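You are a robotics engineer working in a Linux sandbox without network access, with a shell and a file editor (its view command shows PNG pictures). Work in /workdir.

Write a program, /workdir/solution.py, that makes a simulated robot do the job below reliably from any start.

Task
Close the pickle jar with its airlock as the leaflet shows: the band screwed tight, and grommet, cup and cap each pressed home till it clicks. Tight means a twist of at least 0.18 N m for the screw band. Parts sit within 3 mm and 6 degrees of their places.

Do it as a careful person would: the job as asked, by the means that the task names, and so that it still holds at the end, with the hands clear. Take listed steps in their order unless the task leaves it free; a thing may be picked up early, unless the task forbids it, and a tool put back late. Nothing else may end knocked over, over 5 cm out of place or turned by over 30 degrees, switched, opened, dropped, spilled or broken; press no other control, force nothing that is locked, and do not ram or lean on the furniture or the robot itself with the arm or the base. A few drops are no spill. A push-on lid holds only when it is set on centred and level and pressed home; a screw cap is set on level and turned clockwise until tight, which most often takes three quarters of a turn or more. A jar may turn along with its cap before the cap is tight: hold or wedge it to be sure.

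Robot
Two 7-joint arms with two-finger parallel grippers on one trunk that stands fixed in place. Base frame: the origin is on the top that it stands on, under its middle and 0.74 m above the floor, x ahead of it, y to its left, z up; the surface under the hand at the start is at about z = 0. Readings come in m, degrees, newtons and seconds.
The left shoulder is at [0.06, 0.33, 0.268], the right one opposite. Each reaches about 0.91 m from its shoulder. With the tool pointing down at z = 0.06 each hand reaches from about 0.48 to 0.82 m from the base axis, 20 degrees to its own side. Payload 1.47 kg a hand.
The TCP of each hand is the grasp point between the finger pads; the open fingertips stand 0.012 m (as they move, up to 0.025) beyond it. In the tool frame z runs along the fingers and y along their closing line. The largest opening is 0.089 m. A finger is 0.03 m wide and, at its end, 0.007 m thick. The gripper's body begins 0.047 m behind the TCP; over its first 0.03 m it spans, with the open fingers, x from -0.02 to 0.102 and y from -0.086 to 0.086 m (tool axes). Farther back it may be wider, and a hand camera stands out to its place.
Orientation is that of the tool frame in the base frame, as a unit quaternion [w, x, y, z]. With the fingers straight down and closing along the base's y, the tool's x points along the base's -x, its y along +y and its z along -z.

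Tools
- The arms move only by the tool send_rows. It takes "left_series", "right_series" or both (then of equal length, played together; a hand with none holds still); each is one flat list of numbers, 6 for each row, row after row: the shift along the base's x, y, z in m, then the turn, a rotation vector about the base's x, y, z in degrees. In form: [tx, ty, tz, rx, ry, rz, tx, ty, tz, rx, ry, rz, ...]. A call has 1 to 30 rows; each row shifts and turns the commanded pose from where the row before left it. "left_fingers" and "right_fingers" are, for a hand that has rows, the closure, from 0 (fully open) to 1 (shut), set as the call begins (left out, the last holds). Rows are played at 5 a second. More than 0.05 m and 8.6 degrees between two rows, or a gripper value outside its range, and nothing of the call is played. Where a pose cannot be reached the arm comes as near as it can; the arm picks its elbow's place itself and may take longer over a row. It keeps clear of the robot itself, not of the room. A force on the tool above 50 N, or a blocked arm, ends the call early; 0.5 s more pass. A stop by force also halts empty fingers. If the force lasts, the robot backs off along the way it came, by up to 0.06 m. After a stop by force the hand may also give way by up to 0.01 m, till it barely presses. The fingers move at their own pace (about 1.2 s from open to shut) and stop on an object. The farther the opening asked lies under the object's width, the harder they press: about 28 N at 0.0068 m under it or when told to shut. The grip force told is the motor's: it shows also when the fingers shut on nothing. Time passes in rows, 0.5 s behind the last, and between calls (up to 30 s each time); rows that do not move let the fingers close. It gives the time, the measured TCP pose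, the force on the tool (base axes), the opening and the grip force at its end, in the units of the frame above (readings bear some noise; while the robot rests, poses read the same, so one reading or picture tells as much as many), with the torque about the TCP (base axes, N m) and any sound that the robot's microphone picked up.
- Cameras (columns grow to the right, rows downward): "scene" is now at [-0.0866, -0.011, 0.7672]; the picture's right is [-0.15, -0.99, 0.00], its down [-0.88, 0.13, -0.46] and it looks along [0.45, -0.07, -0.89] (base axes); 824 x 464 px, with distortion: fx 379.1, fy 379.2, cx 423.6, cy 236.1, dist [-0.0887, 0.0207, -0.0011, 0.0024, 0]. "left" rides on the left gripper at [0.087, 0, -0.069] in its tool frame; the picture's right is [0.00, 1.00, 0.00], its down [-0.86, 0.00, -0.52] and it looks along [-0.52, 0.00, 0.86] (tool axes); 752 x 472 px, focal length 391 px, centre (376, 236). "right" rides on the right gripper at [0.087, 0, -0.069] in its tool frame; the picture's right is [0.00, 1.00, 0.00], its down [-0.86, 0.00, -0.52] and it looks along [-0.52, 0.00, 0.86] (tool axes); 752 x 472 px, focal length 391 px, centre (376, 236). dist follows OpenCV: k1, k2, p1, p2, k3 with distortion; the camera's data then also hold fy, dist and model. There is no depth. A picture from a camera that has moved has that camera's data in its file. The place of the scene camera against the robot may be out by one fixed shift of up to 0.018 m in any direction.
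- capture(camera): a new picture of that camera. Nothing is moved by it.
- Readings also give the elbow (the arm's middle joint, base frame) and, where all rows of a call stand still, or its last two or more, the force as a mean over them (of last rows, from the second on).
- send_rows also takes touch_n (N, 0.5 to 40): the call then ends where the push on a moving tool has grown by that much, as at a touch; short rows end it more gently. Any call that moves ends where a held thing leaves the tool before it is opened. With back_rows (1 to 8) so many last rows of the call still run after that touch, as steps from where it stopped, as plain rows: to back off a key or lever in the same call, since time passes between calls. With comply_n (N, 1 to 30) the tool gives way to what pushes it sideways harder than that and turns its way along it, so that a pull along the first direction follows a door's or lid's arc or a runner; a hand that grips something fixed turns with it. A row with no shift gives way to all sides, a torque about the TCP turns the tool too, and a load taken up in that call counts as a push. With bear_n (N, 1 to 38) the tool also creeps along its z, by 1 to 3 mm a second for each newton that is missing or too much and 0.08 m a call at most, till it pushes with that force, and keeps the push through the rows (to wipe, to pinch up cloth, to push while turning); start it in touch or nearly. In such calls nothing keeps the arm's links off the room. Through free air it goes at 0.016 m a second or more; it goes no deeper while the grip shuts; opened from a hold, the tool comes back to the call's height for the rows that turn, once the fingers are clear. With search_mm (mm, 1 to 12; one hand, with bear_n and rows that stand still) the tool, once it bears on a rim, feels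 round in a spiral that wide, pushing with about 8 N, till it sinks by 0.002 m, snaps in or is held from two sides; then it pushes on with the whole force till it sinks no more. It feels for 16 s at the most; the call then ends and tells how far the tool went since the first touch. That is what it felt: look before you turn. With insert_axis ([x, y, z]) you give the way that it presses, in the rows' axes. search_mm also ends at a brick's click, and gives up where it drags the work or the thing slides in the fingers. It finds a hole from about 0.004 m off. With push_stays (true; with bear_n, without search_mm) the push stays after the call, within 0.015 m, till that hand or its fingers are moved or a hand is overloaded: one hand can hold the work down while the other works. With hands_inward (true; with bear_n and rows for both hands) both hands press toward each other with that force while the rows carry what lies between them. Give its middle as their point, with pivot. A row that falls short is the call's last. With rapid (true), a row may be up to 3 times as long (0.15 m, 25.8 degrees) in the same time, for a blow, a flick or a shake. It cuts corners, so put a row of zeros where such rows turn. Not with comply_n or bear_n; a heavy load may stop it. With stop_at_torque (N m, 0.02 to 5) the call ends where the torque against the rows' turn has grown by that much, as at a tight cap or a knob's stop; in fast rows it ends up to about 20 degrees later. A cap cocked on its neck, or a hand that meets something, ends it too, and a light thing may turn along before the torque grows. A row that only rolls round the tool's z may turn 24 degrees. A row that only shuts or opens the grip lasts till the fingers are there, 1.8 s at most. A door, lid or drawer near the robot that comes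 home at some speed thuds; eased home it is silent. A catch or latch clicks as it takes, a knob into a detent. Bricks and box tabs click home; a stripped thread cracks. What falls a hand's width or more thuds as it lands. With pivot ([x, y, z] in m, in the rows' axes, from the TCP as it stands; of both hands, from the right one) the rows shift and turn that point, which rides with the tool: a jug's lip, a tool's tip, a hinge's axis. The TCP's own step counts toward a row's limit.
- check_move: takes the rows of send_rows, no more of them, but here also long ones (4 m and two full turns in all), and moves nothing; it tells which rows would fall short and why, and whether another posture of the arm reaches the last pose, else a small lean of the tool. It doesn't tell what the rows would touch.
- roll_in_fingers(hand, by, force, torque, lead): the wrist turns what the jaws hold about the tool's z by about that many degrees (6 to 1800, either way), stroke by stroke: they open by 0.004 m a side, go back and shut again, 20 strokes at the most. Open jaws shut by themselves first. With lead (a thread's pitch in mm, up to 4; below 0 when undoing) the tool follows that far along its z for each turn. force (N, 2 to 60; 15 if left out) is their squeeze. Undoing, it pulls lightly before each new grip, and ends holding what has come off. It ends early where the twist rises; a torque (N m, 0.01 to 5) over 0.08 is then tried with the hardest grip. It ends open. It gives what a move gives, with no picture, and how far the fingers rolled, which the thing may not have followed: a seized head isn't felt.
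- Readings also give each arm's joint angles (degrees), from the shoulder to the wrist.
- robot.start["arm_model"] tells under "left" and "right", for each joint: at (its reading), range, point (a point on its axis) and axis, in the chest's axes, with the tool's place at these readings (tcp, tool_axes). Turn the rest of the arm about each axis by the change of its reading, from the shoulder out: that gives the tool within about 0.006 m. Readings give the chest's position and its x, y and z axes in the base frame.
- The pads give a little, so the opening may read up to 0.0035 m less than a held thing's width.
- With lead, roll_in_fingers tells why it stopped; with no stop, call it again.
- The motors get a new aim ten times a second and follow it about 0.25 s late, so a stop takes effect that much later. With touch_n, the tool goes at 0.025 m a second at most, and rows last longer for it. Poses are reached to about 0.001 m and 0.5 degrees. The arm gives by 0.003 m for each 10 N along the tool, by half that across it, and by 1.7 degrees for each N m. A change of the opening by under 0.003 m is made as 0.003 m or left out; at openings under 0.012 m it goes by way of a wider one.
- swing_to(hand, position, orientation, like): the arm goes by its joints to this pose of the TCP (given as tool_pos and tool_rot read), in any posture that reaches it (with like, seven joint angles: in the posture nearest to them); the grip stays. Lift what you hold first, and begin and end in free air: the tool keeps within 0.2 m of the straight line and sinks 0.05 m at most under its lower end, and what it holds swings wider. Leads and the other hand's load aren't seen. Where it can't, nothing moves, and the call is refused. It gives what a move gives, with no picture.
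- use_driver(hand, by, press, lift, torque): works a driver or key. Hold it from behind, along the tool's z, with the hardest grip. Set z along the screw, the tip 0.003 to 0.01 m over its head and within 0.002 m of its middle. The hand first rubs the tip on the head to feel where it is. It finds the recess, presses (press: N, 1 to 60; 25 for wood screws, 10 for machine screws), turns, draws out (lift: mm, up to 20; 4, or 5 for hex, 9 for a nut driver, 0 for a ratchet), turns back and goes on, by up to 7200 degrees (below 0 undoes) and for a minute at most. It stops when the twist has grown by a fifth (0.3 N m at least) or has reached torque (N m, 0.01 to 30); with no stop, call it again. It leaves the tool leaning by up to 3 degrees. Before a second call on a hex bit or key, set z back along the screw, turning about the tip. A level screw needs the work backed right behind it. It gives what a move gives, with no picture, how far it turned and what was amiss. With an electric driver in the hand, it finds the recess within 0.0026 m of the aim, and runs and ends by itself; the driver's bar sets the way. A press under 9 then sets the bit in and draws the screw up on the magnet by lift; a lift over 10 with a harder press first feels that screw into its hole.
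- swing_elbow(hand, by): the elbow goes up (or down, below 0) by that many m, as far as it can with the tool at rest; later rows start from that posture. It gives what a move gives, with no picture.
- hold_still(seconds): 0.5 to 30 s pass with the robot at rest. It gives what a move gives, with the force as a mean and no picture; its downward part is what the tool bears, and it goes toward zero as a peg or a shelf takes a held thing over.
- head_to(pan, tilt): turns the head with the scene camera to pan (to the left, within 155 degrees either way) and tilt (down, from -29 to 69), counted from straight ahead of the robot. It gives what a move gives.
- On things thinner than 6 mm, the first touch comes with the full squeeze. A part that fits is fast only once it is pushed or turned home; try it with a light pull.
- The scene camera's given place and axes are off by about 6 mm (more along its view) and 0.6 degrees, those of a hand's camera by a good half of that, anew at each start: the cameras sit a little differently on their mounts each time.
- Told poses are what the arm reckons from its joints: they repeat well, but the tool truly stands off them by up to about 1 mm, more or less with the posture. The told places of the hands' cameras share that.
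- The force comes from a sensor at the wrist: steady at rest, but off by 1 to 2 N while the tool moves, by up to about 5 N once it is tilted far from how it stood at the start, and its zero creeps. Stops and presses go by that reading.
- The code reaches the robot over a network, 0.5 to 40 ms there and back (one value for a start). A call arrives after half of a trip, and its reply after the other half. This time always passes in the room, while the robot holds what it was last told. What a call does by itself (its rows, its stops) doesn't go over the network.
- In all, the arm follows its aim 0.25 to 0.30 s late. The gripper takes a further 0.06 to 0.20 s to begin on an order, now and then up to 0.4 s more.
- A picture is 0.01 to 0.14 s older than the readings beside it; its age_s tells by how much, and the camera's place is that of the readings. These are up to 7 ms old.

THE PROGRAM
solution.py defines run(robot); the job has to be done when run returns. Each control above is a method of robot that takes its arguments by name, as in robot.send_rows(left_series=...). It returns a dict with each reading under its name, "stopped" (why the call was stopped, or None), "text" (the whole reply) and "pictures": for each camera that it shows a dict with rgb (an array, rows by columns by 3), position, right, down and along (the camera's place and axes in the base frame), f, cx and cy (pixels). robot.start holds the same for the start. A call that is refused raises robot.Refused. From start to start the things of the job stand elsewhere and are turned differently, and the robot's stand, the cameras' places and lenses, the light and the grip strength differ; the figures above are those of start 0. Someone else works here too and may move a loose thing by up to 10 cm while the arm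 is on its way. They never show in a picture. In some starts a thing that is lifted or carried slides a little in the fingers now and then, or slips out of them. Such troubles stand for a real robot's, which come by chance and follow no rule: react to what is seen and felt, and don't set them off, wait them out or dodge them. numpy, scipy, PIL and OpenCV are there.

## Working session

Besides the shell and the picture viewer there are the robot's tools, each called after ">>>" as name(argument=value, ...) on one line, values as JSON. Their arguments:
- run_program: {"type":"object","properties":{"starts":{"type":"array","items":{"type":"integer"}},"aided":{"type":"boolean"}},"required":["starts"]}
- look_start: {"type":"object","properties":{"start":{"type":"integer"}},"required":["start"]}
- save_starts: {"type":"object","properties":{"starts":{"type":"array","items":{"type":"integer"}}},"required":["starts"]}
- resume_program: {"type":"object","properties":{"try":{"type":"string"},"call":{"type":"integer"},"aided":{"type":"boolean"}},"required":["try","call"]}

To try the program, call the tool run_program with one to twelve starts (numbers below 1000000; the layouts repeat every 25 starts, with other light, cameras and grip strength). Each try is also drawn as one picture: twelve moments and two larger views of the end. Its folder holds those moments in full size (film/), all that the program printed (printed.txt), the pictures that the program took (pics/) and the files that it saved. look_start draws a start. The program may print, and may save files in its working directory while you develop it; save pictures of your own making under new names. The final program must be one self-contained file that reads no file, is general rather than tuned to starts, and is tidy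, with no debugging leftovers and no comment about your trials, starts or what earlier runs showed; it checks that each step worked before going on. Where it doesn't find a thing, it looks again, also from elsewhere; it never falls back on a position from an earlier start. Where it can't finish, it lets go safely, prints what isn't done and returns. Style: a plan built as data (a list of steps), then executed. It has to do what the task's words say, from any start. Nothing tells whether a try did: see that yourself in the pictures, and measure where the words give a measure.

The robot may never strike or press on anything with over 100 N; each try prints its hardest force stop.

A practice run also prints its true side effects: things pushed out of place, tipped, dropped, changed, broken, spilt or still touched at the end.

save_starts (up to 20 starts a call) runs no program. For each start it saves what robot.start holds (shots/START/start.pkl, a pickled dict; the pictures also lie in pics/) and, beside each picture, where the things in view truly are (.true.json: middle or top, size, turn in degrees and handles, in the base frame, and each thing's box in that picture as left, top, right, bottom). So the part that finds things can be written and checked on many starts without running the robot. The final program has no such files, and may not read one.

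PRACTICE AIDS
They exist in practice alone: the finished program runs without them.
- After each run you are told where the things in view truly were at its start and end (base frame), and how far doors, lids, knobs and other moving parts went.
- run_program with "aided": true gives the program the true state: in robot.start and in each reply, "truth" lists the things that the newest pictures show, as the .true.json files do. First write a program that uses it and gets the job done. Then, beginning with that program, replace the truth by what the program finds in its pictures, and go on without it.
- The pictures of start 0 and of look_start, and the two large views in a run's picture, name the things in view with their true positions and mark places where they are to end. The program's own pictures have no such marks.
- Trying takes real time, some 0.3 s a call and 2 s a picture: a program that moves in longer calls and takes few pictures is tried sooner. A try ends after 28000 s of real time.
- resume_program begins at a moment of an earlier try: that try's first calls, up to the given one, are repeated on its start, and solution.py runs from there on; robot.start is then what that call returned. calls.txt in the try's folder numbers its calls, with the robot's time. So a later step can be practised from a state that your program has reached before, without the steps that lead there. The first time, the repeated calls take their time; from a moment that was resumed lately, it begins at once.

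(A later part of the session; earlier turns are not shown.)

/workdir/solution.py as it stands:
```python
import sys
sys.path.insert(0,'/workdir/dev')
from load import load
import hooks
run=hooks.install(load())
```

```bash
cd /workdir/runs; cp -r ../src ../tmp/src_v7; for r in 047_start3045 047_start3069 047_start3071 047_start3028; do echo "#### $r"; grep -B6 -A2 "Setback" $r/log.txt | grep -v "== mount\|slipped" | cut -c1-175; done
```

```text
#### 047_start3045
[77|162]  laid [380.4 200.    5.3] tilt 5
[81|167] LOCATE seal [381.2 198.5   3.7] err [-0.8 -0.5 -0.3] tilt 0/0
[81|167]  picks 46 1s right cost 1.2 lean 0 at [ 0.   0.  24.1] w 0.048 open 0.066 q [59. 32. -0. 84.  0. 64. 29.]
[85|176]  hover err [-0.1 -0.3 -0.2] tilt 0/0 sup 0.71 n 261
[88|184]  felt, left 1.0
[90|188] Setback while trying to set the seal on: the fingers missed the seal
[96|194] LOCATE seal [384.4 195.    3.7] err [-0.6  0.  -0.3] tilt 0/0
[96|194]  picks 44 1s right cost 1.3 lean 0 at [ 0.   0.  24.1] w 0.048 open 0.066 q [ 56.  32.   3.  84.  -2.  64. -76.]
[99|202]  hover err [-1.1  0.2 -0.2] tilt 0/0 sup 0.72 n 255
[101|209]  felt, left 0.5
[103|212] Setback while trying to set the seal on: the fingers missed the seal
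[117|232] LOCATE seal [448.3 156.1   3.6] err [-0.7 -0.9 -0.4] tilt 0/0
--
[137|268]    rows {'touch_n': 3.5} p [ 270.8 -202.1  166.8] F [0.0, -0.1, 0.2] Mz -0.01 w 0.0227  11 (right hand): the force on the tool changed by as much as was asked
[138|270]    rows {'touch_n': 3.5} p [ 270.9 -201.9  166.6] F [0.0, 0.1, 0.0] Mz -0.01 w 0.0227   4 (right hand): the force on the tool changed by as much as was asked
[138|272]  felt, left 7.3
[139|272]    rows {'right_fingers': 0.40382452193475826} p [ 270.8 -202.   166.3] F [0.6, -0.1, -0.3] Mz 0.01 w 0.0524 thud 
[145|280]    resid [-0.3  0.6  1.1] [ 24. -60.  -7. 167.  -6.  73. -90.]
[146|280]  see seal False err [ 18.3 438.4 117.3] tilt 3/29 off [ 0.   1.6 -8.7] sup 0.26 n 404 tower sup 0.36 n 1027
[146|280] Setback while trying to set the seal on: the seal is not seen on its seat
[172|323] survey jar [ 274.7 -212.8] sure True err [-1.3 -0.8] yaw -98.0 [] 3 {'left': 0.92, 'right': 0.92}
--
[369|665] LOCATE cup [ 315.6 -393.7   18.7] err [-0.4  0.3 -0.3] tilt 90/90
[369|665]  picks 1 1s right cost 3.2 lean -45 at [-14.2   0.   36.1] w 0.038 open 0.056 q [ -49.    4.   16.  126.   16.   92. -161.]
[374|677]  hover err [-0.3  0.8  0. ] tilt 90/90 sup 0.83 n 163
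[376|684]  felt, left 0.5
[378|686]    rows {} p [ 335.9 -423.2   88.3] F [0.9, 0.9, -0.9] Mz 0.14 w 0.0297  stopped in row 7 (right hand): the held thing left the tool
[390|717] LOCATE cup [ 337.2 -433.8   18.7] err [-0.8  0.2 -0.3] tilt 90/90
#### 047_start3069
[88|159]  see seal True err [-0.2 -0.2 -0.4] tilt 1/0 off [ 0.   0.  -0.4] sup 0.74 n 610 tower sup 0.65 n 1077
[92|165] LOCATE lid [181.6 145.1  18.9] err [-0.4  0.1 -0.1] tilt 0/0
[92|165]  picks 48 1s right cost 0.4 lean 0 at [ 0.   0.  24.4] w 0.026 open 0.044 q [ 73.   7.   3. 117.  -0.  56. 151.]
[96|174]  hover err [-0.3 -0.1 -0.1] tilt 0/0 sup 0.72 n 276
[98|181]  felt, left 0.8
[100|184] Setback while trying to set the lid on: the fingers missed the lid
[112|203] LOCATE lid [190.3 116.   18.8] err [ 0.3  0.  -0.2] tilt 0/0
#### 047_start3071
[209|369] LOCATE grommet [ 236.  -281.    18.4] err [-1.  -0.  -0.6] tilt 0/0
[209|369]  picks 42 2s left cost 1.1 lean 0 at [ 0.   0.  24.1] w 0.023 open 0.041 q [69. 37.  6. 80. -4. 63. 16.]
[224|400]  hover err [-0.5  0.2 -0.6] tilt 0/0 sup 0.84 n 103
[226|401]    rows {'touch_n': 3.5} p [ 236.6 -281.1   47.6] F [0.0, 0.8, 0.3] Mz 0.0 w 0.0407   25 (left hand): the force on the tool changed by as much as was asked
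[227|407]    rows {'touch_n': 3.5} p [ 236.7 -281.3   47.6] F [0.5, 0.8, 0.6] Mz 0.0 w 0.0407  w 4 (left hand): the force on the tool changed by as much as was asked
[227|408]  felt, left 5.1
[227|408] Setback while trying to set the grommet on: the fingers met something beside the grommet
[241|433] LOCATE grommet [ 220.4 -255.4   18.4] err [-0.6  0.6 -0.6] tilt 0/0
#### 047_start3028
[243|418] LOCATE cup [ 272.2 -353.3   28.7] err [ 0.2 -0.3 -0.3] tilt 90/91
[243|418]  picks 2 2s right cost 3.1 lean 45 at [14.2  0.  36.1] w 0.038 open 0.056 q [-30.  -5.   2. 135.  15.  93.  16.]
[248|438]  hover err [ 0.5 -0.5 -0.2] tilt 90/91 sup 0.47 n 318
[250|444]  felt, left 0.2
[253|448]  hold True err [-1.2  1.8 -0.1] tilt 91/91 in tool [-16.9  -0.   37.8] sup 0.44 n 313 slid 0.53
[260|458]  see grommet False err [ 0.1  1.2 -2.5] tilt 1/0 off [-0.5  0.3 -2.5] sup 0.75 n 127 tower sup 0.70 n 577
[260|458] Setback while trying to set the cup on: the seat of the cup is not where it was
[265|463]  see grommet True err [ 0.   1.  -2.4] tilt 1/0 off [-0.6  0.2 -2.4] sup 0.78 n 124 tower sup 0.71 n 577
--
[337|568] LOCATE cap [ 248.4 -609.    14.8] err [ 0.4 -0.  -0.2] tilt 26/26
[337|568]  picks 18 1s right cost 0.8 lean 0 at [-0.  -0.  19.4] w 0.044 open 0.062 q [-64.  -1.  -0. 128.  11.  77.  21.]
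[343|580]  hover err [ 0.3 -0.5  0.7] tilt 26/26 sup 0.74 n 255
[345|587]  felt, left 0.7
[348|590]  hold True err [-0.   0.8 -0.1] tilt 26/26 in tool [-0.  -0.1 19.7] sup 0.61 n 231 slid 0.62
[349|590]    rows {} p [ 249.6 -617.3  268.7] F [-0.5, 0.6, -0.4] Mz -0.04 w 0.0357 thud stopped in row 8 (right hand): the held thing left the tool
[360|610] LOCATE cap [ 225.1 -518.3   16.2] err [ 1.1  0.7 -0.8] tilt 180/180
```

```bash
cd /workdir && ls && wc -l src/*.py && cat build.sh
```

```text
build.sh
dev
pics
runs
shots
solution.py
src
start0
tab.py
tmp
   216 src/a_geom.py
   197 src/b1_shapes.py
   247 src/b2_sight.py
    58 src/b3_things.py
   185 src/c_space.py
   100 src/d_rig.py
   321 src/e_scene.py
   122 src/f_arms.py
   190 src/g_look.py
   290 src/h_grasp.py
   391 src/i_job.py
  2317 total
#!/bin/bash
cat /workdir/src/*.py > /workdir/tmp/built.py && python3 -c "import ast;ast.parse(open('/workdir/tmp/built.py').read())" && cp /workdir/tmp/built.py /workdir/solution.py && wc -l /workdir/solution.py
```

```bash
cd /workdir && cat src/i_job.py
```

```text
# ----------------------------------------------------------------------------------------------
# The steps of the job
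# ----------------------------------------------------------------------------------------------
FIRM, FIRM_ENOUGH = 0.33, 0.26   # N m: the twist aimed at and the least accepted, both well over the 0.18 asked
PITCH, BAND_TRAVEL = 0.004, 0.0066
PUSHES = (8, 13, 18, 23, 28, 33, 37, 41, 44, 46, 47, 48)   # N
GIVE = np.array([0.12, 0.12, 0.26]) * MM                   # a little less than the arm yields for each newton
GRACE = 1.6 * MM                                           # how much deeper than planned a part may lie in the fingers


class Job:
    def __init__(self, robot):
        self.rig, self.scene = Rig(robot), Scene()
        self.arms = Arms(self.rig, self.scene)
        self.eyes, self.planner = Eyes(self.arms), Planner(self.arms)
        self.surveyed, self.checked, self.fastened = False, False, set()
        self.snaps_before = {}   # how many clicks had been heard when each part was set on

    @property
    def hand(self):
        return self.arms.hand

    def survey(self):
        self.arms.hand = "right"
        self.arms.switch_to("left")
        self.eyes.survey()
        self.eyes.locate_jar()
        self.surveyed = True

    def mount(self, part):
        """Finds a part, picks it up, sets it on its seat and sees that it is there."""
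        if self.arms.load and (self.arms.load.part is not part or self.arms.load.tries >= 2):
            self.lay_down()
        if not self.arms.load:
            pose = self.eyes.locate(part)
            if self.scene.is_seated(part, pose):
                return self.scene.mount(part)
            picks = self.planner.picks_for_jar(part, pose)
            if not picks:
                return self.rearrange(part, pose)
            self.take(part, picks)
            self.arms.rise_to(self.top() + 0.02)
        self.set_on(part)
        self.see_seated(part)

    def rearrange(self, part, pose):
        """Lays a part anew that can't go on the jar as it lies; else its neighbour; else rakes it into the open."""
        for other in chain([part], self.planner.in_the_way(part, pose)):
            picks = self.planner.picks_for_table(other, pose if other is part else self.eyes.locate(other))
            if picks:
                self.take(other, picks)
                return self.lay_down()
        rake = self.approach(part, self.planner.rakings(part, pose))
        way = unit(UP - rake.goal.axis)
        self.arms.glide(rake.goal.shifted(0.6 * HOVER * way), touch_n=6)
        self.feel_to(rake.goal, 1.5 * MM)
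        start = self.arms.pose()
        if norm(start.p - rake.goal.p) < 0.01:
            self.arms.glide(start.shifted(rake.shift), 3 * MM, touch_n=10)
        self.scene.loose[part] = pose.shifted(self.arms.pose().p - start.p)
        self.arms.rise_to(0.06, way)
        self.withdraw()

    def approach(self, part, ways):
        """Takes a hand to the beginning of the first way to a part that it can follow."""
        for way in ways[:8]:
            self.arms.switch_to(way.hand)
            self.open_to(way.opening)
            if self.arms.travel(way.posture) and self.arms.can_glide(way.goal):
                return way
        raise Setback(f"no hand can get at the {part.name}")

    def take(self, part, picks):
        arms, rig, pick = self.arms, self.rig, self.approach(part, picks)
        self.planner.tried.append(pick.goal)
        if arms.glide(pick.goal.shifted(HOVER * way_off(pick.goal)), touch_n=6):
            raise Setback(f"something is in the way above the {part.name}")
        pose = self.scene.refit(part, pick.goal @ pick.grasp.tool.inverse(), [self.eyes.picture()])
        if pose is None:
            raise Setback(f"the {part.name} is no longer where it was")
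        self.scene.loose[part], goal, width = pose, pose @ pick.grasp.tool, pick.grasp.width
        arms.glide(goal.shifted(0.7 * HOVER * way_off(goal)))
        if self.feel_to(goal, 1.5 * MM) > 2.5 * MM:
            raise Setback(f"the fingers met something beside the {part.name}")
        rig.fingers(self.hand, width - part.pinch)
        if not arms.grips(part, width):
            rig.fingers(self.hand, pick.opening)
            raise Setback(f"the fingers missed the {part.name}")
        hold = arms.pose().inverse() @ pose
        hold = Pose(hold.p * [1, 0, 1], align(hold.R[:, 1], EY) @ hold.R)
        arms.load = Load(part, hold, width, rig.width(self.hand))
        del self.scene.loose[part]
        arms.glide(goal.shifted(HOVER * way_off(goal)), 0.008)
        self.eyes.measure_hold()

    def top(self):
        return self.scene.tower().hull()[:, 2].max() if self.scene.jar else JAR_HEIGHT

    def open_to(self, width):
        if abs(self.rig.width(self.hand) - width) > 0.002:
            self.rig.fingers(self.hand, width)

    def feel_to(self, goal, step=MM):
        """Moves gently toward a pose till something resists; tells how much of the way is left."""
        for _ in range(4):
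            left = norm(self.arms.pose().p - goal.p)
            if not self.arms.glide(goal, step, touch_n=3.5) or left - norm(self.arms.pose().p - goal.p) < 0.7 * MM:
                break
        return norm(self.arms.pose().p - goal.p)

    def come_over(self, ways):
        """Goes to the start of the first way down that the arm can take; gives its goal, or None."""
        for _, goal, q in ways[:5]:
            if self.arms.travel(q) and self.arms.space().line(self.arms.posture(), goal, NO_BALLS):
                return goal
        return None

    def see_on_jar(self, part):
        """Measures a part that should be on the jar, or the jar's neck, from where the hand is."""
        scene = self.scene
        pictures = self.eyes.peer_at(*scene.on_seat(part))
        if not pictures:
            raise Setback("there is no view of the jar's top")
        if not scene.fit_tower(pictures, 0.2 * MM):
            scene.jar_is_sure = False
        seen = scene.fit_on_jar(part, pictures)
        good = seen.support > 0.4 and (part is None or scene.is_seated(part, seen.pose))
        return seen.pose if good else None

    def set_on(self, part):
        """Brings the part in the hand onto its seat and lets it go."""
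        arms, rig, scene, load = self.arms, self.rig, self.scene, self.arms.load
        load.tries += 1 if scene.jar_is_sure else 0.5
        if not scene.jar_is_sure:
            self.eyes.locate_jar()
        fall = self.planner.fall(part, load.hold.inverse(), load.width, GRACE)
        goal = fall is not None and self.come_over(self.planner.placings(self.hand, part, load.hold.inverse(), load.width, fall))
        if not goal:
            self.lay_down()
            raise Setback(f"the {part.name} can't go on the jar as it is held")
        base = self.see_on_jar(part.onto)
        if base is None:
            if scene.jar_is_sure and part.onto and part.onto not in self.fastened:
                scene.unmount(part.onto)
            raise Setback(f"the seat of the {part.name} is not where it was")
        rim = part.seat + part.sinks - part.shape.height / 2
        seat = (base.p + base.axis * (rim - base.p[2])) * [1, 1, 0] + part.seat * UP

        def tool_at(height):
            held = goal @ load.hold
            return Pose(seat + height * UP, align(held.axis, UP) @ held.R) @ load.hold.inverse()

        def height():
            return (arms.pose() @ load.hold).p[2] - seat[2]

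        arms.glide(tool_at(part.sinks + 0.022))
        self.eyes.measure_hold()
        fall = self.planner.fall(part, load.hold.inverse(), load.width, GRACE)
        if fall is None:
            raise Setback(f"the {part.name} has slid in the fingers")
        arms.glide(tool_at(part.sinks + 0.005), 0.004)
        self.snaps_before[part], in_reach = rig.snaps, fall < 6 * MM
        if self.feel_to(tool_at(fall - 6.5 * MM * in_reach)) < MM and in_reach:
            scene.jar_is_sure = False
            raise Setback(f"the {part.name} met no seat")
        blocked = fall + max((part.sinks - fall) / 2, 1.5 * MM)
        if height() > min(blocked, fall + 3 * MM):
            rig.stay(self.hand, 5, bear_n=8, search_mm=3, insert_axis=[0, 0, -1])
            arms.check_load()
            if height() > blocked:
                raise Setback(f"the {part.name} does not go down on its seat")
            arms.glide(arms.pose().shifted(max(fall - height(), 0.5 * MM) * UP), 2 * MM)
        self.let_go(scene.on_jar(part.seat))

    def let_go(self, pose):
        load = self.arms.load
        self.rig.fingers(self.hand, load.width + LET_GO)
        self.arms.load, self.scene.loose[load.part] = None, pose
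        self.withdraw()

    def withdraw(self):
        """Takes the hand up from where it has worked; empty fingers then open, out of the camera's way."""
        arms = self.arms
        tops = [Body(part.shape, pose).hull()[:, 2].max() for part, pose in self.scene.loose.items()]
        arms.rise_to(max([self.top()] + tops) + 0.02, way_off(arms.pose()))
        if not arms.load and self.rig.width(self.hand) < 0.02 and arms.space().tool_gap(arms.pose(), hand_balls(0.05)) > 0.01:
            self.open_to(0.05)

    def has_clicked(self, part):
        return self.rig.snaps > self.snaps_before.setdefault(part, self.rig.snaps)

    def see_seated(self, part):
        self.scene.mount(part)
        if self.see_on_jar(part) is None and not self.has_clicked(part):
            self.scene.unmount(part)
            raise Setback(f"the {part.name} is not seen on its seat")

    def lay_down(self):
        """Lays the part in the hand on a free spot of the table."""
        load = self.arms.load
        goal = self.come_over(self.planner.layings(self.hand, load.part, load.hold.inverse(), load.width))
        if goal is None:
            raise Setback(f"there is no place to lay the {load.part.name}")
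        self.feel_to(goal, 2 * MM)
        self.let_go(self.arms.pose() @ load.hold)

    def reach_over(self, part, opening, ways_for):
        """Brings the better placed hand over a part on the jar and measures it; gives the way's goal and the part's pose."""
        if self.arms.load:
            self.lay_down()
        if not self.scene.jar_is_sure:
            self.eyes.locate_jar()
        options = {hand: ways_for(hand) for hand in HANDS}
        for hand in sorted(HANDS, key=lambda h: options[h][0][0] + 0.7 * (h != self.hand) if options[h] else np.inf):
            if options[hand]:
                self.arms.switch_to(hand)
                self.open_to(opening)
                goal = self.come_over(options[hand])
                if goal:
                    pose = self.see_on_jar(part)
                    if pose is None:
                        if self.scene.jar_is_sure:
                            self.scene.unmount(part)
                        raise Setback(f"the {part.name} is not seen on its seat")
                    return goal, pose
        raise Setback(f"no hand can get over the {part.name}")

    def press(self, part, opening):
        """Presses on a part's top with the fingertips till it clicks."""
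        if not self.has_clicked(part):
            tool = Pose((part.shape.height / 2 + fingertip(opening)) * UP, TOOL_DOWN)
            goal, pose = self.reach_over(part, opening, lambda hand: self.planner.ways_onto(
                hand, self.scene.on_jar(part.seat), tool, 0.025, hand_balls(opening)))
            goal = Pose(pose.to_world(tool.p * UP), goal.R)
            self.arms.glide(goal.shifted(0.012 * UP))
            if not MM < self.feel_to(goal.shifted(-0.005 * UP)) < 0.009:
                raise Setback(f"the fingertips did not meet the {part.name} where they should")
            self.bear_down(part)
            self.arms.glide(goal.shifted(0.025 * UP), 0.005)
        if not self.has_clicked(part):
            raise Setback(f"the {part.name} did not click")
        self.fastened.add(part)
        self.scene.mounted[part] = part.seat - MM

    def bear_down(self, part):
        """Pushes harder by degrees, giving way sideways so that the push stays straight, till a click is heard."""
        unloaded, shifts = self.rig.force(self.hand) * [1, 1, 0], []
        for push in PUSHES:
            shifts.append(GIVE * (self.rig.force(self.hand) - unloaded - push * UP))
            if self.rig.rows(self.hand, [*shifts[-1], 0, 0, 0] + [0] * 12):
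                return
            if self.has_clicked(part):
                break
        self.rig.rows(self.hand, [*(-np.sum(shifts, 0) / 5), 0, 0, 0] * 5)

    def screw(self, part):
        """Turns the band clockwise in strokes till the wrist feels it tight."""
        rig, arms = self.rig, self.arms
        width = 2 * part.shape.radius
        opening, tool = width + 0.014, Pose((fingertip(width) + 2.5 * MM - part.shape.height / 2) * UP, TOOL_DOWN)
        goal, pose = self.reach_over(part, opening, lambda hand: self.planner.strokes(hand, part, tool, opening))
        goal = Pose(pose.p + tool.p, goal.R)
        arms.glide(goal.shifted(0.025 * UP))
        if self.feel_to(goal) > 2.5 * MM:
            raise Setback("the fingers met something beside the band")
        sweep = self.planner.sweep(self.hand, arms.posture(), opening)
        if sweep < 45:
            raise Setback("there is no room to turn the band")
        turned, snug, twist, lead = 0, False, 0, 0
        while twist < FIRM_ENOUGH and turned < 1100:
            arms.glide(goal.shifted(-lead * UP))
            slack = rig.moment(self.hand)[2]
            rig.fingers(self.hand, width - part.pinch)
            if not arms.grips(part, width):
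                rig.fingers(self.hand, opening)
                raise Setback("the fingers missed the band")
            if snug:
                twist, snug = self.tighten(slack), False
            else:
                row = [0, 0, -PITCH * sweep / 30 / 360, 0, 0, -sweep / 30]
                snug = bool(rig.rows(self.hand, row * 30, stop_at_torque=0.12))
            turned += max(np.degrees(-to_rotvec(arms.pose().R @ goal.R.T)[2]), 10)
            lead = min(PITCH * turned / 360, pose.p[2] - part.seat + BAND_TRAVEL)
            self.scene.mounted[part] = pose.p[2] - lead
            rig.fingers(self.hand, opening)
        self.withdraw()
        self.scene.mounted[part] = part.seat - BAND_TRAVEL
        if self.see_on_jar(part) is None:
            self.scene.unmount(part)
            raise Setback("the band has not gone down its thread")
        if twist < FIRM_ENOUGH:
            raise Setback("the band does not come tight")
        print(f"The band is tight at {twist:.2f} N m.")
        self.fastened.add(part)

    def tighten(self, slack):
        """Turns on in small steps, at last bearing down in case the jar turns along; gives the twist that then stands."""
        twist = 0
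        for step in range(12):
            self.rig.rows(self.hand, [0, 0, 0, 0, 0, -0.7] * 2 + [0] * 6, **({"bear_n": 8} if step >= 7 else {}))
            twist = self.rig.moment(self.hand)[2] - slack
            if twist >= FIRM:
                break
        return twist

    def check(self):
        """Looks the whole airlock over from two sides."""
        self.scene.jar_is_sure = False
        self.eyes.locate_jar()
        self.checked = True

    def recover(self):
        try:
            self.withdraw()
        except (Setback, self.rig.robot.Refused) as trouble:
            print(f"While backing off: {trouble}")

    def set_down_here(self):
        """Lowers the part in the hand as far as there is room, and opens the fingers."""
        arms = self.arms
        goals = [arms.pose().shifted(-depth * UP) for depth in np.arange(0.3, -0.001, -0.005)]
        self.feel_to(next((goal for goal in goals if arms.can_glide(goal, margin=2 * MM)), arms.pose()), 3 * MM)
        self.let_go(arms.pose() @ arms.load.hold)

    def finish(self):
        """Lets go of what is held, and takes the hands clear."""
        for action in (self.lay_down, self.set_down_here, self.withdraw, self.arms.park):
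            try:
                if self.arms.load or action not in (self.lay_down, self.set_down_here):
                    action()
            except (Setback, self.rig.robot.Refused) as trouble:
                print(f"While finishing: {trouble}")


# ----------------------------------------------------------------------------------------------
# The plan
# ----------------------------------------------------------------------------------------------
@dataclass(eq=False)
class Step:
    words: str
    action: object
    arguments: tuple
    is_done: object
    tries: int = 6


def mounting(part):
    return Step(f"set the {part.name} on", Job.mount, (part,), lambda job: part in job.scene.mounted, 14)


def fastening(words, action, part, *more):
    return Step(words, action, (part, *more), lambda job: part in job.fastened)


PLAN = [
    Step("find the jar and the parts", Job.survey, (), lambda job: job.surveyed, 2),
    mounting(GUARD),
    mounting(SEAL),
    mounting(LID),
    mounting(BAND),
    fastening("screw the band tight", Job.screw, BAND),
    mounting(GROMMET),
    fastening("press the grommet home", Job.press, GROMMET, 0.0),
    mounting(CUP),
    fastening("press the cup home", Job.press, CUP, 0.022),
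    mounting(BELL),
    mounting(CAP),
    fastening("press the cap home", Job.press, CAP, 0.012),
    Step("look the airlock over", Job.check, (), lambda job: job.checked, 2),
]


def run(robot):
    job, tried = Job(robot), []
    while True:
        left = [step for step in PLAN if not step.is_done(job)]
        if not left or tried.count(left[0]) == left[0].tries:
            break
        tried.append(left[0])
        try:
            left[0].action(job, *left[0].arguments)
        except (Setback, robot.Refused) as trouble:
            print(f"Setback while trying to {left[0].words}: {trouble}")
            job.recover()
        except Impasse as trouble:
            print(f"Giving up: {trouble}")
            break
    job.finish()
    print("Not done: " + "; ".join(step.words for step in left) if left else "The jar is closed with its airlock.")
```

```bash
cd /workdir && cat src/a_geom.py src/b1_shapes.py src/b3_things.py
```

```text
"""Close the pickle jar with its airlock: find each part with the cameras, fit it and check it."""
from copy import copy
from dataclasses import dataclass
from functools import lru_cache
from itertools import chain, islice, product

import cv2
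import numpy as np
from scipy.spatial.transform import Rotation

# ----------------------------------------------------------------------------------------------
# Geometry and kinematics
# ----------------------------------------------------------------------------------------------
MM = 0.001
EX, EY, UP = np.eye(3)
HANDS = ("left", "right")
OTHER = {"left": "right", "right": "left"}
TOOL_DOWN = np.diag([-1.0, 1.0, -1.0])
OPEN = 0.0889

SHOULDER = {"left": np.array([0.06, 0.33, 0.268]), "right": np.array([0.06, -0.33, 0.268])}
JOINT_SIGN = {"left": np.array([-1.0, 1, -1, 1, -1, 1, -1]), "right": np.ones(7)}
JOINT_LOW = np.radians([-175, -116, -175, -3, -175, -95, -175])
JOINT_HIGH = np.radians([175, 118, 175, 181, 175, 178, 175])
UPPER_ARM = np.array([0.0525, 0, 0.293])
FOREARM = np.array([-0.0775, 0, 0.3425])
WRIST = np.array([-0.076, 0, 0.097])
FLANGE_TO_TCP = 0.1498
FLANGE_TO_TOOL = np.diag([-1.0, -1.0, 1.0])


def first(items):
    return items[0]


def unit(v):
    v = np.asarray(v, float)
    return v / (np.linalg.norm(v, axis=-1, keepdims=True) + 1e-12)


def norm(v):
    return np.linalg.norm(v, axis=-1)


def turn(axis, degrees):
    return Rotation.from_rotvec(unit(axis) * np.radians(degrees)).as_matrix()


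def from_rotvec(v):
    return Rotation.from_rotvec(v).as_matrix()


def to_rotvec(R):
    return Rotation.from_matrix(R).as_rotvec()


def angle_between(a, b):
    return np.degrees(np.arctan2(norm(np.cross(a, b)), np.dot(a, b)))


def align(a, b):
    """The smallest rotation that takes direction a to direction b."""
    axis = np.cross(a, b)
    return turn(axis if norm(axis) > 1e-9 else across(a)[0], angle_between(a, b))


def across(axis):
    """Two unit vectors at right angles to an axis and to each other."""
    u = unit(np.cross(axis, EX if abs(axis[0]) < 0.8 else EY))
    return u, np.cross(axis, u)


def heading(degrees):
    return np.array([np.cos(np.radians(degrees)), np.sin(np.radians(degrees)), 0.0])


@dataclass
class Pose:
    p: np.ndarray
    R: np.ndarray

    def to_world(self, points):
        return points @ self.R.T + self.p

    def to_local(self, points):
        return (points - self.p) @ self.R

    def __matmul__(self, other):
        return Pose(self.to_world(other.p), self.R @ other.R)

    def inverse(self):
        return Pose(-self.p @ self.R, self.R.T)

    def shifted(self, by):
        return Pose(self.p + by, self.R)

    def turned(self, R, about=None):
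        about = self.p if about is None else about
        return Pose(about + R @ (self.p - about), R @ self.R)

    @property
    def axis(self):
        return self.R[:, 2]

    @property
    def tilt(self):
        return angle_between(self.axis, UP)

    def toward(self, other, share):
        return Pose(self.p + share * (other.p - self.p), from_rotvec(share * to_rotvec(other.R @ self.R.T)) @ self.R)


def standing(place, axis=UP):
    return Pose(np.array(place, float), align(UP, axis))


def planar_turns(angles, i, j):
    R = np.zeros(np.shape(angles) + (3, 3))
    R[..., 3 - i - j, 3 - i - j] = 1
    R[..., i, i] = R[..., j, j] = np.cos(angles)
    R[..., j, i] = np.sin(angles)
    R[..., i, j] = -R[..., j, i]
    return R


def about_z(angles):
    return planar_turns(angles, 0, 1)


def about_y(angles):
    return planar_turns(angles, 2, 0)


def link_frames(hand, q):
    """Origins and axes of the seven links, the last being the tool, for one or many postures."""
    q = np.asarray(q) * JOINT_SIGN[hand]
    R = [about_z(q[..., 0])]
    for k in range(1, 7):
        R.append(R[-1] @ (about_y if k % 2 else about_z)(q[..., k]))
    R[6] = R[6] @ FLANGE_TO_TOOL
    shoulder = SHOULDER[hand] + 0 * R[0][..., 0]
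    elbow = shoulder + R[2] @ UPPER_ARM
    wrist = elbow + R[3] @ FOREARM
    tcp = wrist + R[5] @ WRIST + R[6][..., 2] * FLANGE_TO_TCP
    return [shoulder, shoulder, elbow, elbow, wrist, wrist, tcp], R


def tool_pose(hand, q):
    origins, axes = link_frames(hand, q)
    return Pose(origins[6], axes[6])


def postures_for(hand, pose, samples=240):
    """Elbow-up postures that reach a pose, in closed form for each angle of the last joint."""
    q7 = np.linspace(JOINT_LOW[6], JOINT_HIGH[6], samples)
    R6 = pose.R @ FLANGE_TO_TOOL @ about_z(-q7)
    wrist = pose.p - pose.R[:, 2] * FLANGE_TO_TCP - R6 @ WRIST - SHOULDER[hand]
    a, b = norm(UPPER_ARM), norm(FOREARM)
    bend = (norm(wrist) ** 2 - a * a - b * b) / (2 * a * b)
    near = np.abs(bend) < 1
    q7, R6, u = q7[near], R6[near], unit(wrist[near])
    q4 = np.arccos(bend[near]) + np.arctan2(*UPPER_ARM[::2]) - np.arctan2(*FOREARM[::2])
    R4 = about_y(q4)
    v = unit(UPPER_ARM + R4 @ FOREARM)
    vx = np.cross(EY, v)
    lean = (R6[:, :, 1] * u).sum(1)
    side = R6[:, :, 1] - lean[:, None] * u
    cos = -(R4[:, :, 2] * v).sum(1) * lean / ((R4[:, :, 2] * vx).sum(1) * norm(side) + 1e-12)
    sin, side = np.sqrt(np.clip(1 - cos ** 2, 0, 1)), unit(side)
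    found = []
    for swivel in (1, -1):
        ux = cos[:, None] * side + swivel * sin[:, None] * np.cross(u, side)
        R3 = np.stack([ux, np.cross(u, ux), u], 2) @ np.stack([vx, EY + 0 * v, v], 1)
        M = np.swapaxes(R3 @ R4, 1, 2) @ R6
        q5, q6 = np.arctan2(-M[:, 0, 1], M[:, 1, 1]), np.arctan2(-M[:, 2, 0], M[:, 2, 2])
        s = np.where(R3[:, 2, 0] < 0, 1.0, -1.0)
        q1, q3 = np.arctan2(s * R3[:, 1, 2], s * R3[:, 0, 2]), np.arctan2(s * R3[:, 2, 1], -s * R3[:, 2, 0])
        q2 = s * np.arccos(np.clip(R3[:, 2, 2], -1, 1))
        found.append(np.stack([q1, q2, q3, q4, q5, q6, q7], 1)[np.abs(cos) <= 1])
    Q = np.vstack(found) * JOINT_SIGN[hand]
    return Q[within_limits(Q)]


def within_limits(q, margin=np.radians(2.0)):
    return ((q > JOINT_LOW + margin) & (q < JOINT_HIGH - margin)).all(-1)


def jacobian(hand, q):
    origins, R = link_frames(hand, q)
    axes = np.stack([R[j][..., 1 if j % 2 else 2] for j in range(7)], -2) * JOINT_SIGN[hand][:, None]
    levers = origins[6][..., None, :] - np.stack(origins, -2)
    return np.swapaxes(np.concatenate([np.cross(axes, levers), 0.3 * axes], -1), -1, -2), Pose(origins[6], R[6])


def follow_line(hand, q, goal):
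    """Postures along a straight move, with the least joint motion as the arm makes it; None if it fails."""
    J, start = jacobian(hand, q)
    steps = int(max(norm(goal.p - start.p) / 0.012, norm(to_rotvec(goal.R @ start.R.T)) / 0.1)) + 1
    path, now = [np.array(q)], start
    for k in range(1, steps + 1):
        aim = start.toward(goal, k / steps)
        for _ in range(5):
            error = np.r_[aim.p - now.p, 0.3 * to_rotvec(aim.R @ now.R.T)]
            if norm(error) < 0.0005:
                break
            q = q + J.T @ np.linalg.solve(J @ J.T + 1e-5 * np.eye(6), error)
            J, now = jacobian(hand, q)
        if norm(error) > 0.001 or not within_limits(q, np.radians(1.0)) or np.abs(q - path[-1]).max() > 0.3:
            return None
        path.append(q)


def fingertip(width):
    """How far the fingertips stand beyond the TCP at an opening."""
    return np.sqrt(0.055 ** 2 - (width / 2 - 0.009) ** 2) - 0.03004


# ----------------------------------------------------------------------------------------------
# Shapes: each tells its distance from points, what it hides, and which edges it shows to an eye
# ----------------------------------------------------------------------------------------------
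def box_distance(points, half, rounding=0.0):
    d = np.abs(points) - (np.asarray(half) - rounding)
    return norm(np.maximum(d, 0)) + np.minimum(d.max(-1), 0) - rounding


def span_between(start, step, low, high):
    """The shares of a step between which a coordinate lies within two bounds."""
    step = np.where(np.abs(step) < 1e-9, 1e-9, step)
    a, b = (low - start) / step, (high - start) / step
    return np.maximum(np.minimum(a, b), 0), np.minimum(np.maximum(a, b), 1)


def points_along(segments, spacing):
    """Evenly spaced points on straight segments, and their directions."""
    points, directions = [np.zeros((0, 3))], [np.zeros((0, 3))]
    for a, b in segments:
        count = int(np.clip(norm(b - a) / spacing, 1, 60))
        points.append(a + (b - a) * ((np.arange(count) + 0.5) / count)[:, None])
        directions.append(np.tile(unit(b - a), (count, 1)))
    return np.vstack(points), np.vstack(directions)


class Solid:
    """A body of revolution about z, made of tubes: inner radius, outer radius, bottom and top in mm.

    Its origin is halfway up. `squash` scales it along y, as a soft part is between the fingers.
    """

    def __init__(self, *tubes, squash=1.0):
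        self.given, self.scale = tubes, np.array([1, squash, 1])
        self.tubes = np.array(tubes, float) * MM
        self.height, self.radius = self.tubes[:, 3].max(), self.tubes[:, 1].max()
        self.tubes[:, 2:] -= self.height / 2
        filled = {(r, z): self.filled_quarters(r, z) for r in np.unique(self.tubes[:, :2])
                  for z in np.unique(self.tubes[:, 2:]) if r > 0}
        ridges = np.array([corner for corner, count in filled.items() if count == 1])
        self.creases = [corner for corner, count in filled.items()
                        if count == 1 or count == 3 and norm(ridges - corner).min() > 1.5 * MM]
        levels = np.unique(self.tubes[:, 2:])
        self.walls = [(self.tubes[(self.tubes[:, 2] <= a) & (self.tubes[:, 3] >= b), 1].max(), a, b)
                      for a, b in zip(levels, levels[1:]) if b - a > 1.5 * MM]
        ring = np.array([heading(a) for a in range(0, 360, 15)])
        self.hull = np.vstack([ring * tube[1] + UP * z for tube in self.tubes for z in tube[2:]]) * self.scale
        self.core = np.vstack([ring * (max(inner, outer / 3) + outer) / 2 + UP * (bottom + top) / 2
                               for inner, outer, bottom, top in self.tubes]) * self.scale
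        self.middle = np.average([(a + b) / 2 for _, a, b in self.walls],
                                 weights=[r * r * (b - a) for r, a, b in self.walls]) * UP
        self.extent = max(2 * self.radius, self.height)

    def filled_quarters(self, r, z):
        around = [(r + dr, 0, z + dz) for dr in (-2e-5, 2e-5) for dz in (-2e-5, 2e-5)]
        return int((self.distance(np.array(around)) < 0).sum())

    def distance(self, points):
        r, z = norm(points[..., :2] / self.scale[:2])[..., None], points[..., 2:]
        inner, outer, bottom, top = self.tubes.T
        dr, dz = np.maximum(np.where(inner > 0, inner - r, -1), r - outer), np.maximum(bottom - z, z - top)
        return (np.hypot(np.maximum(dr, 0), np.maximum(dz, 0)) + np.minimum(np.maximum(dr, dz), 0)).min(-1)

    def hides(self, points, eye, margin):
        start, step = points / self.scale, (eye - points) / self.scale
        nearest = -(start[:, :2] * step[:, :2]).sum(1) / ((step[:, :2] ** 2).sum(1) + 1e-12)
        hidden = np.zeros(len(points), bool)
        for inner, outer, bottom, top in self.tubes:
            a, b = span_between(start[:, 2], step[:, 2], bottom - margin, top + margin)
            ra, rb, least = (norm(start[:, :2] + s[:, None] * step[:, :2]) for s in (a, b, np.clip(nearest, a, b)))
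            hidden |= (a < b) & (least < outer + margin) & (np.maximum(ra, rb) > inner - margin)
        return hidden

    def edges(self, eye, spacing):
        flat = (eye / self.scale)[:2]
        bearing, sides = np.degrees(np.arctan2(flat[1], flat[0])), []
        for r, bottom, top in self.walls:
            if norm(flat) > r:
                for sign in (-1, 1):
                    side = r * heading(bearing + sign * np.degrees(np.arccos(r / norm(flat))))
                    sides.append((side + bottom * UP, side + top * UP))
        points, directions = ([part] for part in points_along(sides, spacing))
        for r, z in self.creases:
            a = np.linspace(0, 2 * np.pi, int(np.clip(2 * np.pi * r / spacing, 16, 120)), endpoint=False)
            points.append(np.c_[r * np.cos(a), r * np.sin(a), z + 0 * a])
            directions.append(np.c_[-np.sin(a), np.cos(a), 0 * a])
        points, directions = np.vstack(points) * self.scale, np.vstack(directions) * self.scale
        seen = ~self.hides(points, eye, -0.15 * MM)
        return points[seen], directions[seen]


class Block:
    """A box about its origin; it shows the edges of its top."""

    def __init__(self, *size):
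        self.half = np.array(size) / 2
        self.hull = self.half * [(x, y, z) for z in (1, -1) for x, y in ((1, 1), (1, -1), (-1, -1), (-1, 1))]

    def distance(self, points):
        return box_distance(points, self.half)

    def hides(self, points, eye, margin):
        a, b = span_between(points, eye - points, -self.half - margin, self.half + margin)
        return a.max(1) < b.min(1)

    def edges(self, eye, spacing):
        return points_along(zip(self.hull[:4], np.roll(self.hull[:4], 1, 0)), spacing)


class Flask:
    """A convex body on its origin, with rounded-square sections (half width and height in mm); it shows its silhouette."""

    def __init__(self, *sections, squareness=4.5):
        self.sections, self.squareness = np.array(sections) * MM, squareness
        ring = np.array([heading(a) for a in range(0, 360, 6)])
        ring /= self.spread(ring)[:, None]
        self.hull = np.vstack([ring * half + UP * z for half, z in self.sections])
        self.bounds = Solid(*[(0, 1.1 * a[0], a[1], b[1]) for a, b in zip(sections, sections[1:])])

    def spread(self, points):
        return (np.abs(points[..., :2]) ** self.squareness).sum(-1) ** (1 / self.squareness)

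    def distance(self, points):
        half, z = self.sections.T
        side = np.maximum(self.spread(points) - half.max(), 0.75 * (
            self.spread(points) - np.interp(points[..., 2], z, half)))
        above = points[..., 2] - z[-1]
        return np.hypot(np.maximum(side, 0), np.maximum(above, 0)) + np.minimum(np.maximum(side, above), 0)

    def hides(self, points, eye, margin):
        lift = UP * self.bounds.height / 2
        return self.bounds.hides(points - lift, eye - lift, margin)

    def edges(self, eye, spacing):
        rays = self.hull - eye
        along = unit(rays.mean(0))
        flat = rays @ np.transpose(across(along)) / (rays @ along)[:, None]
        corners = self.hull[cv2.convexHull(np.float32(flat), returnPoints=False).ravel()]
        return points_along(zip(corners, np.roll(corners, 1, 0)), spacing)


class Balls:
    """Balls given by centre and radius."""

    def __init__(self, balls):
        self.centres, self.radii = balls[:, :3], balls[:, 3]

    def hides(self, points, eye, margin):
        rays, centres = points - eye, self.centres - eye
        length = (rays ** 2).sum(1)[:, None]
        reach = rays @ centres.T
        share = np.clip(reach / length, 0, 1)
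        return ((centres ** 2).sum(1) - 2 * share * reach + share ** 2 * length < (self.radii + margin) ** 2).any(1)


class Wires:
    """Bare straight edges."""

    def __init__(self, segments):
        self.segments = segments

    def edges(self, eye, spacing):
        return points_along(self.segments, spacing)


@dataclass
class Body:
    shape: object
    pose: Pose

    def distance(self, points):
        return self.shape.distance(self.pose.to_local(points))

    def hides(self, points, eye, margin=0.6 * MM):
        return self.shape.hides(self.pose.to_local(points), self.pose.to_local(eye), margin)

    def hull(self):
        return self.pose.to_world(self.shape.hull)

    def may_hide(self, points, eye):
        """A quick test by bounding balls."""
        if not hasattr(self.shape, "hull"):
            return True
        middle = points.mean(0)
        radius = norm(self.shape.hull).max() + norm(points - middle).max()
        ray = middle - eye
        return norm(eye + np.clip((self.pose.p - eye) @ ray / (ray @ ray), 0, 1) * ray - self.pose.p) < radius + MM


def finger_blocks(tool, width):
    """Plates, backings and knuckles of a hand, as bodies that may hide things from a camera."""
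    tip, y = fingertip(width), width / 2
    parts = [((.032, .007, .05), (0, y + .0035, tip - .025)), ((.02, .013, .042), (0, y + .0065, tip - .03)),
             ((.024, .06, .04), (0, y + .03, tip - .058))]
    return [Body(Block(*size), tool @ Pose(np.array(at) * [1, side, 1], np.eye(3)))
            for size, at in parts for side in (1, -1)]


# ----------------------------------------------------------------------------------------------
# The things of the job
# ----------------------------------------------------------------------------------------------
@dataclass(eq=False)
class Part:
    name: str
    shape: Solid
    colour: Colour
    seat: float          # height of its middle once it is set on the jar
    sinks: float         # how far it goes down from the rim that takes it to its seat
    grips: tuple         # walls to take it by (bottom, top and radius in mm), the best first
    onto: "Part" = None  # the part that takes it, if not the jar's neck
    may_fall: float = 0  # how far above its seat it may be let go
    pinch: float = 0.008  # how far under its width the fingers are sent
    squeeze: float = 1   # the share of its width that is left then
    clear: bool = False  # whether it can be seen through
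    rests: float = 0     # the tilt at which it is laid on the table
    mouth: float = 0     # radius of the opening underneath, if only that tells its ends apart


GUARD = Part("guard", Solid((0, 19.55, 0, 3.1), (0, 5.9, 0, 20.2), (0, 5.1, 0, 21)),
             Colour((-150, -110), (0.5, 9)), 0.127, 0.0235, ((3.1, 20.2, 5.9), (0, 3.1, 19.55)), may_fall=0.018)
SEAL = Part("seal", Solid((17, 19.3, 0, 7.7), (17, 24, 5.3, 7.7)),
            Colour((-45, -21), (0.66, 9)), 0.139, 0.0053, ((5.3, 7.7, 24), (0, 5.3, 19.3)),
            may_fall=0.0036, pinch=0.048, squeeze=0.46)
LID = Part("lid", Solid((7.85, 16, 0, 7), (7.85, 24, 4.2, 7), (7.85, 12.85, 0, 17.9)),
           Colour(saturation=(0, 0.11), brightness=(100, 999)), 0.148, 0.0042, ((7, 17.9, 12.85), (4.2, 7, 24)), SEAL)
BAND = Part("band", Solid((25, 27.4, 0, 16.9), (18.35, 27.4, 15.2, 16.9)),
            Colour((-92, -60), (0.58, 9), (50, 999)), 0.146, 0.0085, ((0, 16.9, 27.4),), LID)
GROMMET = Part("grommet", Solid((4.8, 6.8, 0, 16.8), (4.8, 11.4, 8.1, 16.8)),
               Colour(saturation=(0, 0.26), brightness=(0, 70)), 0.159, 0.007, ((8.1, 16.8, 11.4), (0, 8.1, 6.8)),
               LID, squeeze=0.8)
CUP = Part("cup", Solid((0, 4.3, 0, 59.5), (0, 19, 20.2, 22.2), (17.2, 19, 20.2, 68)),
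           Colour((50, 235), (0.02, 0.3), (85, 999)), 0.181, 0.0195, ((20.2, 68, 19),), GROMMET, clear=True, rests=90)
BELL = Part("bell", Solid((6.7, 10.35, 0, 30.4), (0, 10.35, 28, 30.4)),
            Colour((95, 145), (0.27, 9)), 0.194, 0.028, ((0, 30.4, 10.35),), CUP, may_fall=0.025, mouth=0.0067)
CAP = Part("cap", Solid((19.4, 22.05, 0, 11.9), (0, 21.25, 9.4, 13)),
           Colour((-21, 8), (0.58, 9)), 0.212, 0.0084, ((0, 11.9, 22.05),), CUP)
PARTS = (GUARD, SEAL, LID, BAND, GROMMET, CUP, BELL, CAP)

JAR = Flask((56, 0), (53.7, 95), (39, 114))
JAR_COLOUR = Colour((-175, -55), (0.12, 0.7), (0, 175))
NECK = Solid((20.4, 23.9, 0, 23.4))
JAR_HEIGHT = 0.14
BOARD = Block(0.32, 0.08, 0.01)
BOARD_COLOUR = Colour((-88, -54), (0.15, 0.36), (115, 999))
SOCKET = Solid((4.6, 12.5, 0, 14))
SOCKET_OFFSET = 0.045
PAPER_COLOUR = Colour(saturation=(0, 0.19), brightness=(85, 999))
TABLE_COLOUR = Colour((-62, -34), (0.3, 0.62))
LEAFLET_WIDTH, LEAFLET_DEPTH, LEAFLET_HEIGHT = 0.42, 0.193, 0.267
ARM_FOOT, MAST_FOOT = Solid((0, 66, 0, 14), (0, 48, 0, 170)), Solid((0, 52, 0, 48), (0, 38, 0, 100), (0, 18, 0, 760))
FIXTURES = [Body(ARM_FOOT, standing([*SHOULDER[hand][:2], ARM_FOOT.height / 2])) for hand in HANDS] + [
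    Body(MAST_FOOT, standing([0, 0, MAST_FOOT.height / 2])), Body(Block(0.19, 0.058, 0.024), standing([-0.02, 0, 0.108]))]
ALL_LOW_THINGS = Body(Block(3, 3, 0.3), standing([0, 0, 0]))
ANY_LEAFLET = Body(Block(0.4, 1, 2 * LEAFLET_HEIGHT), standing([0.56, 0, 0]))
```

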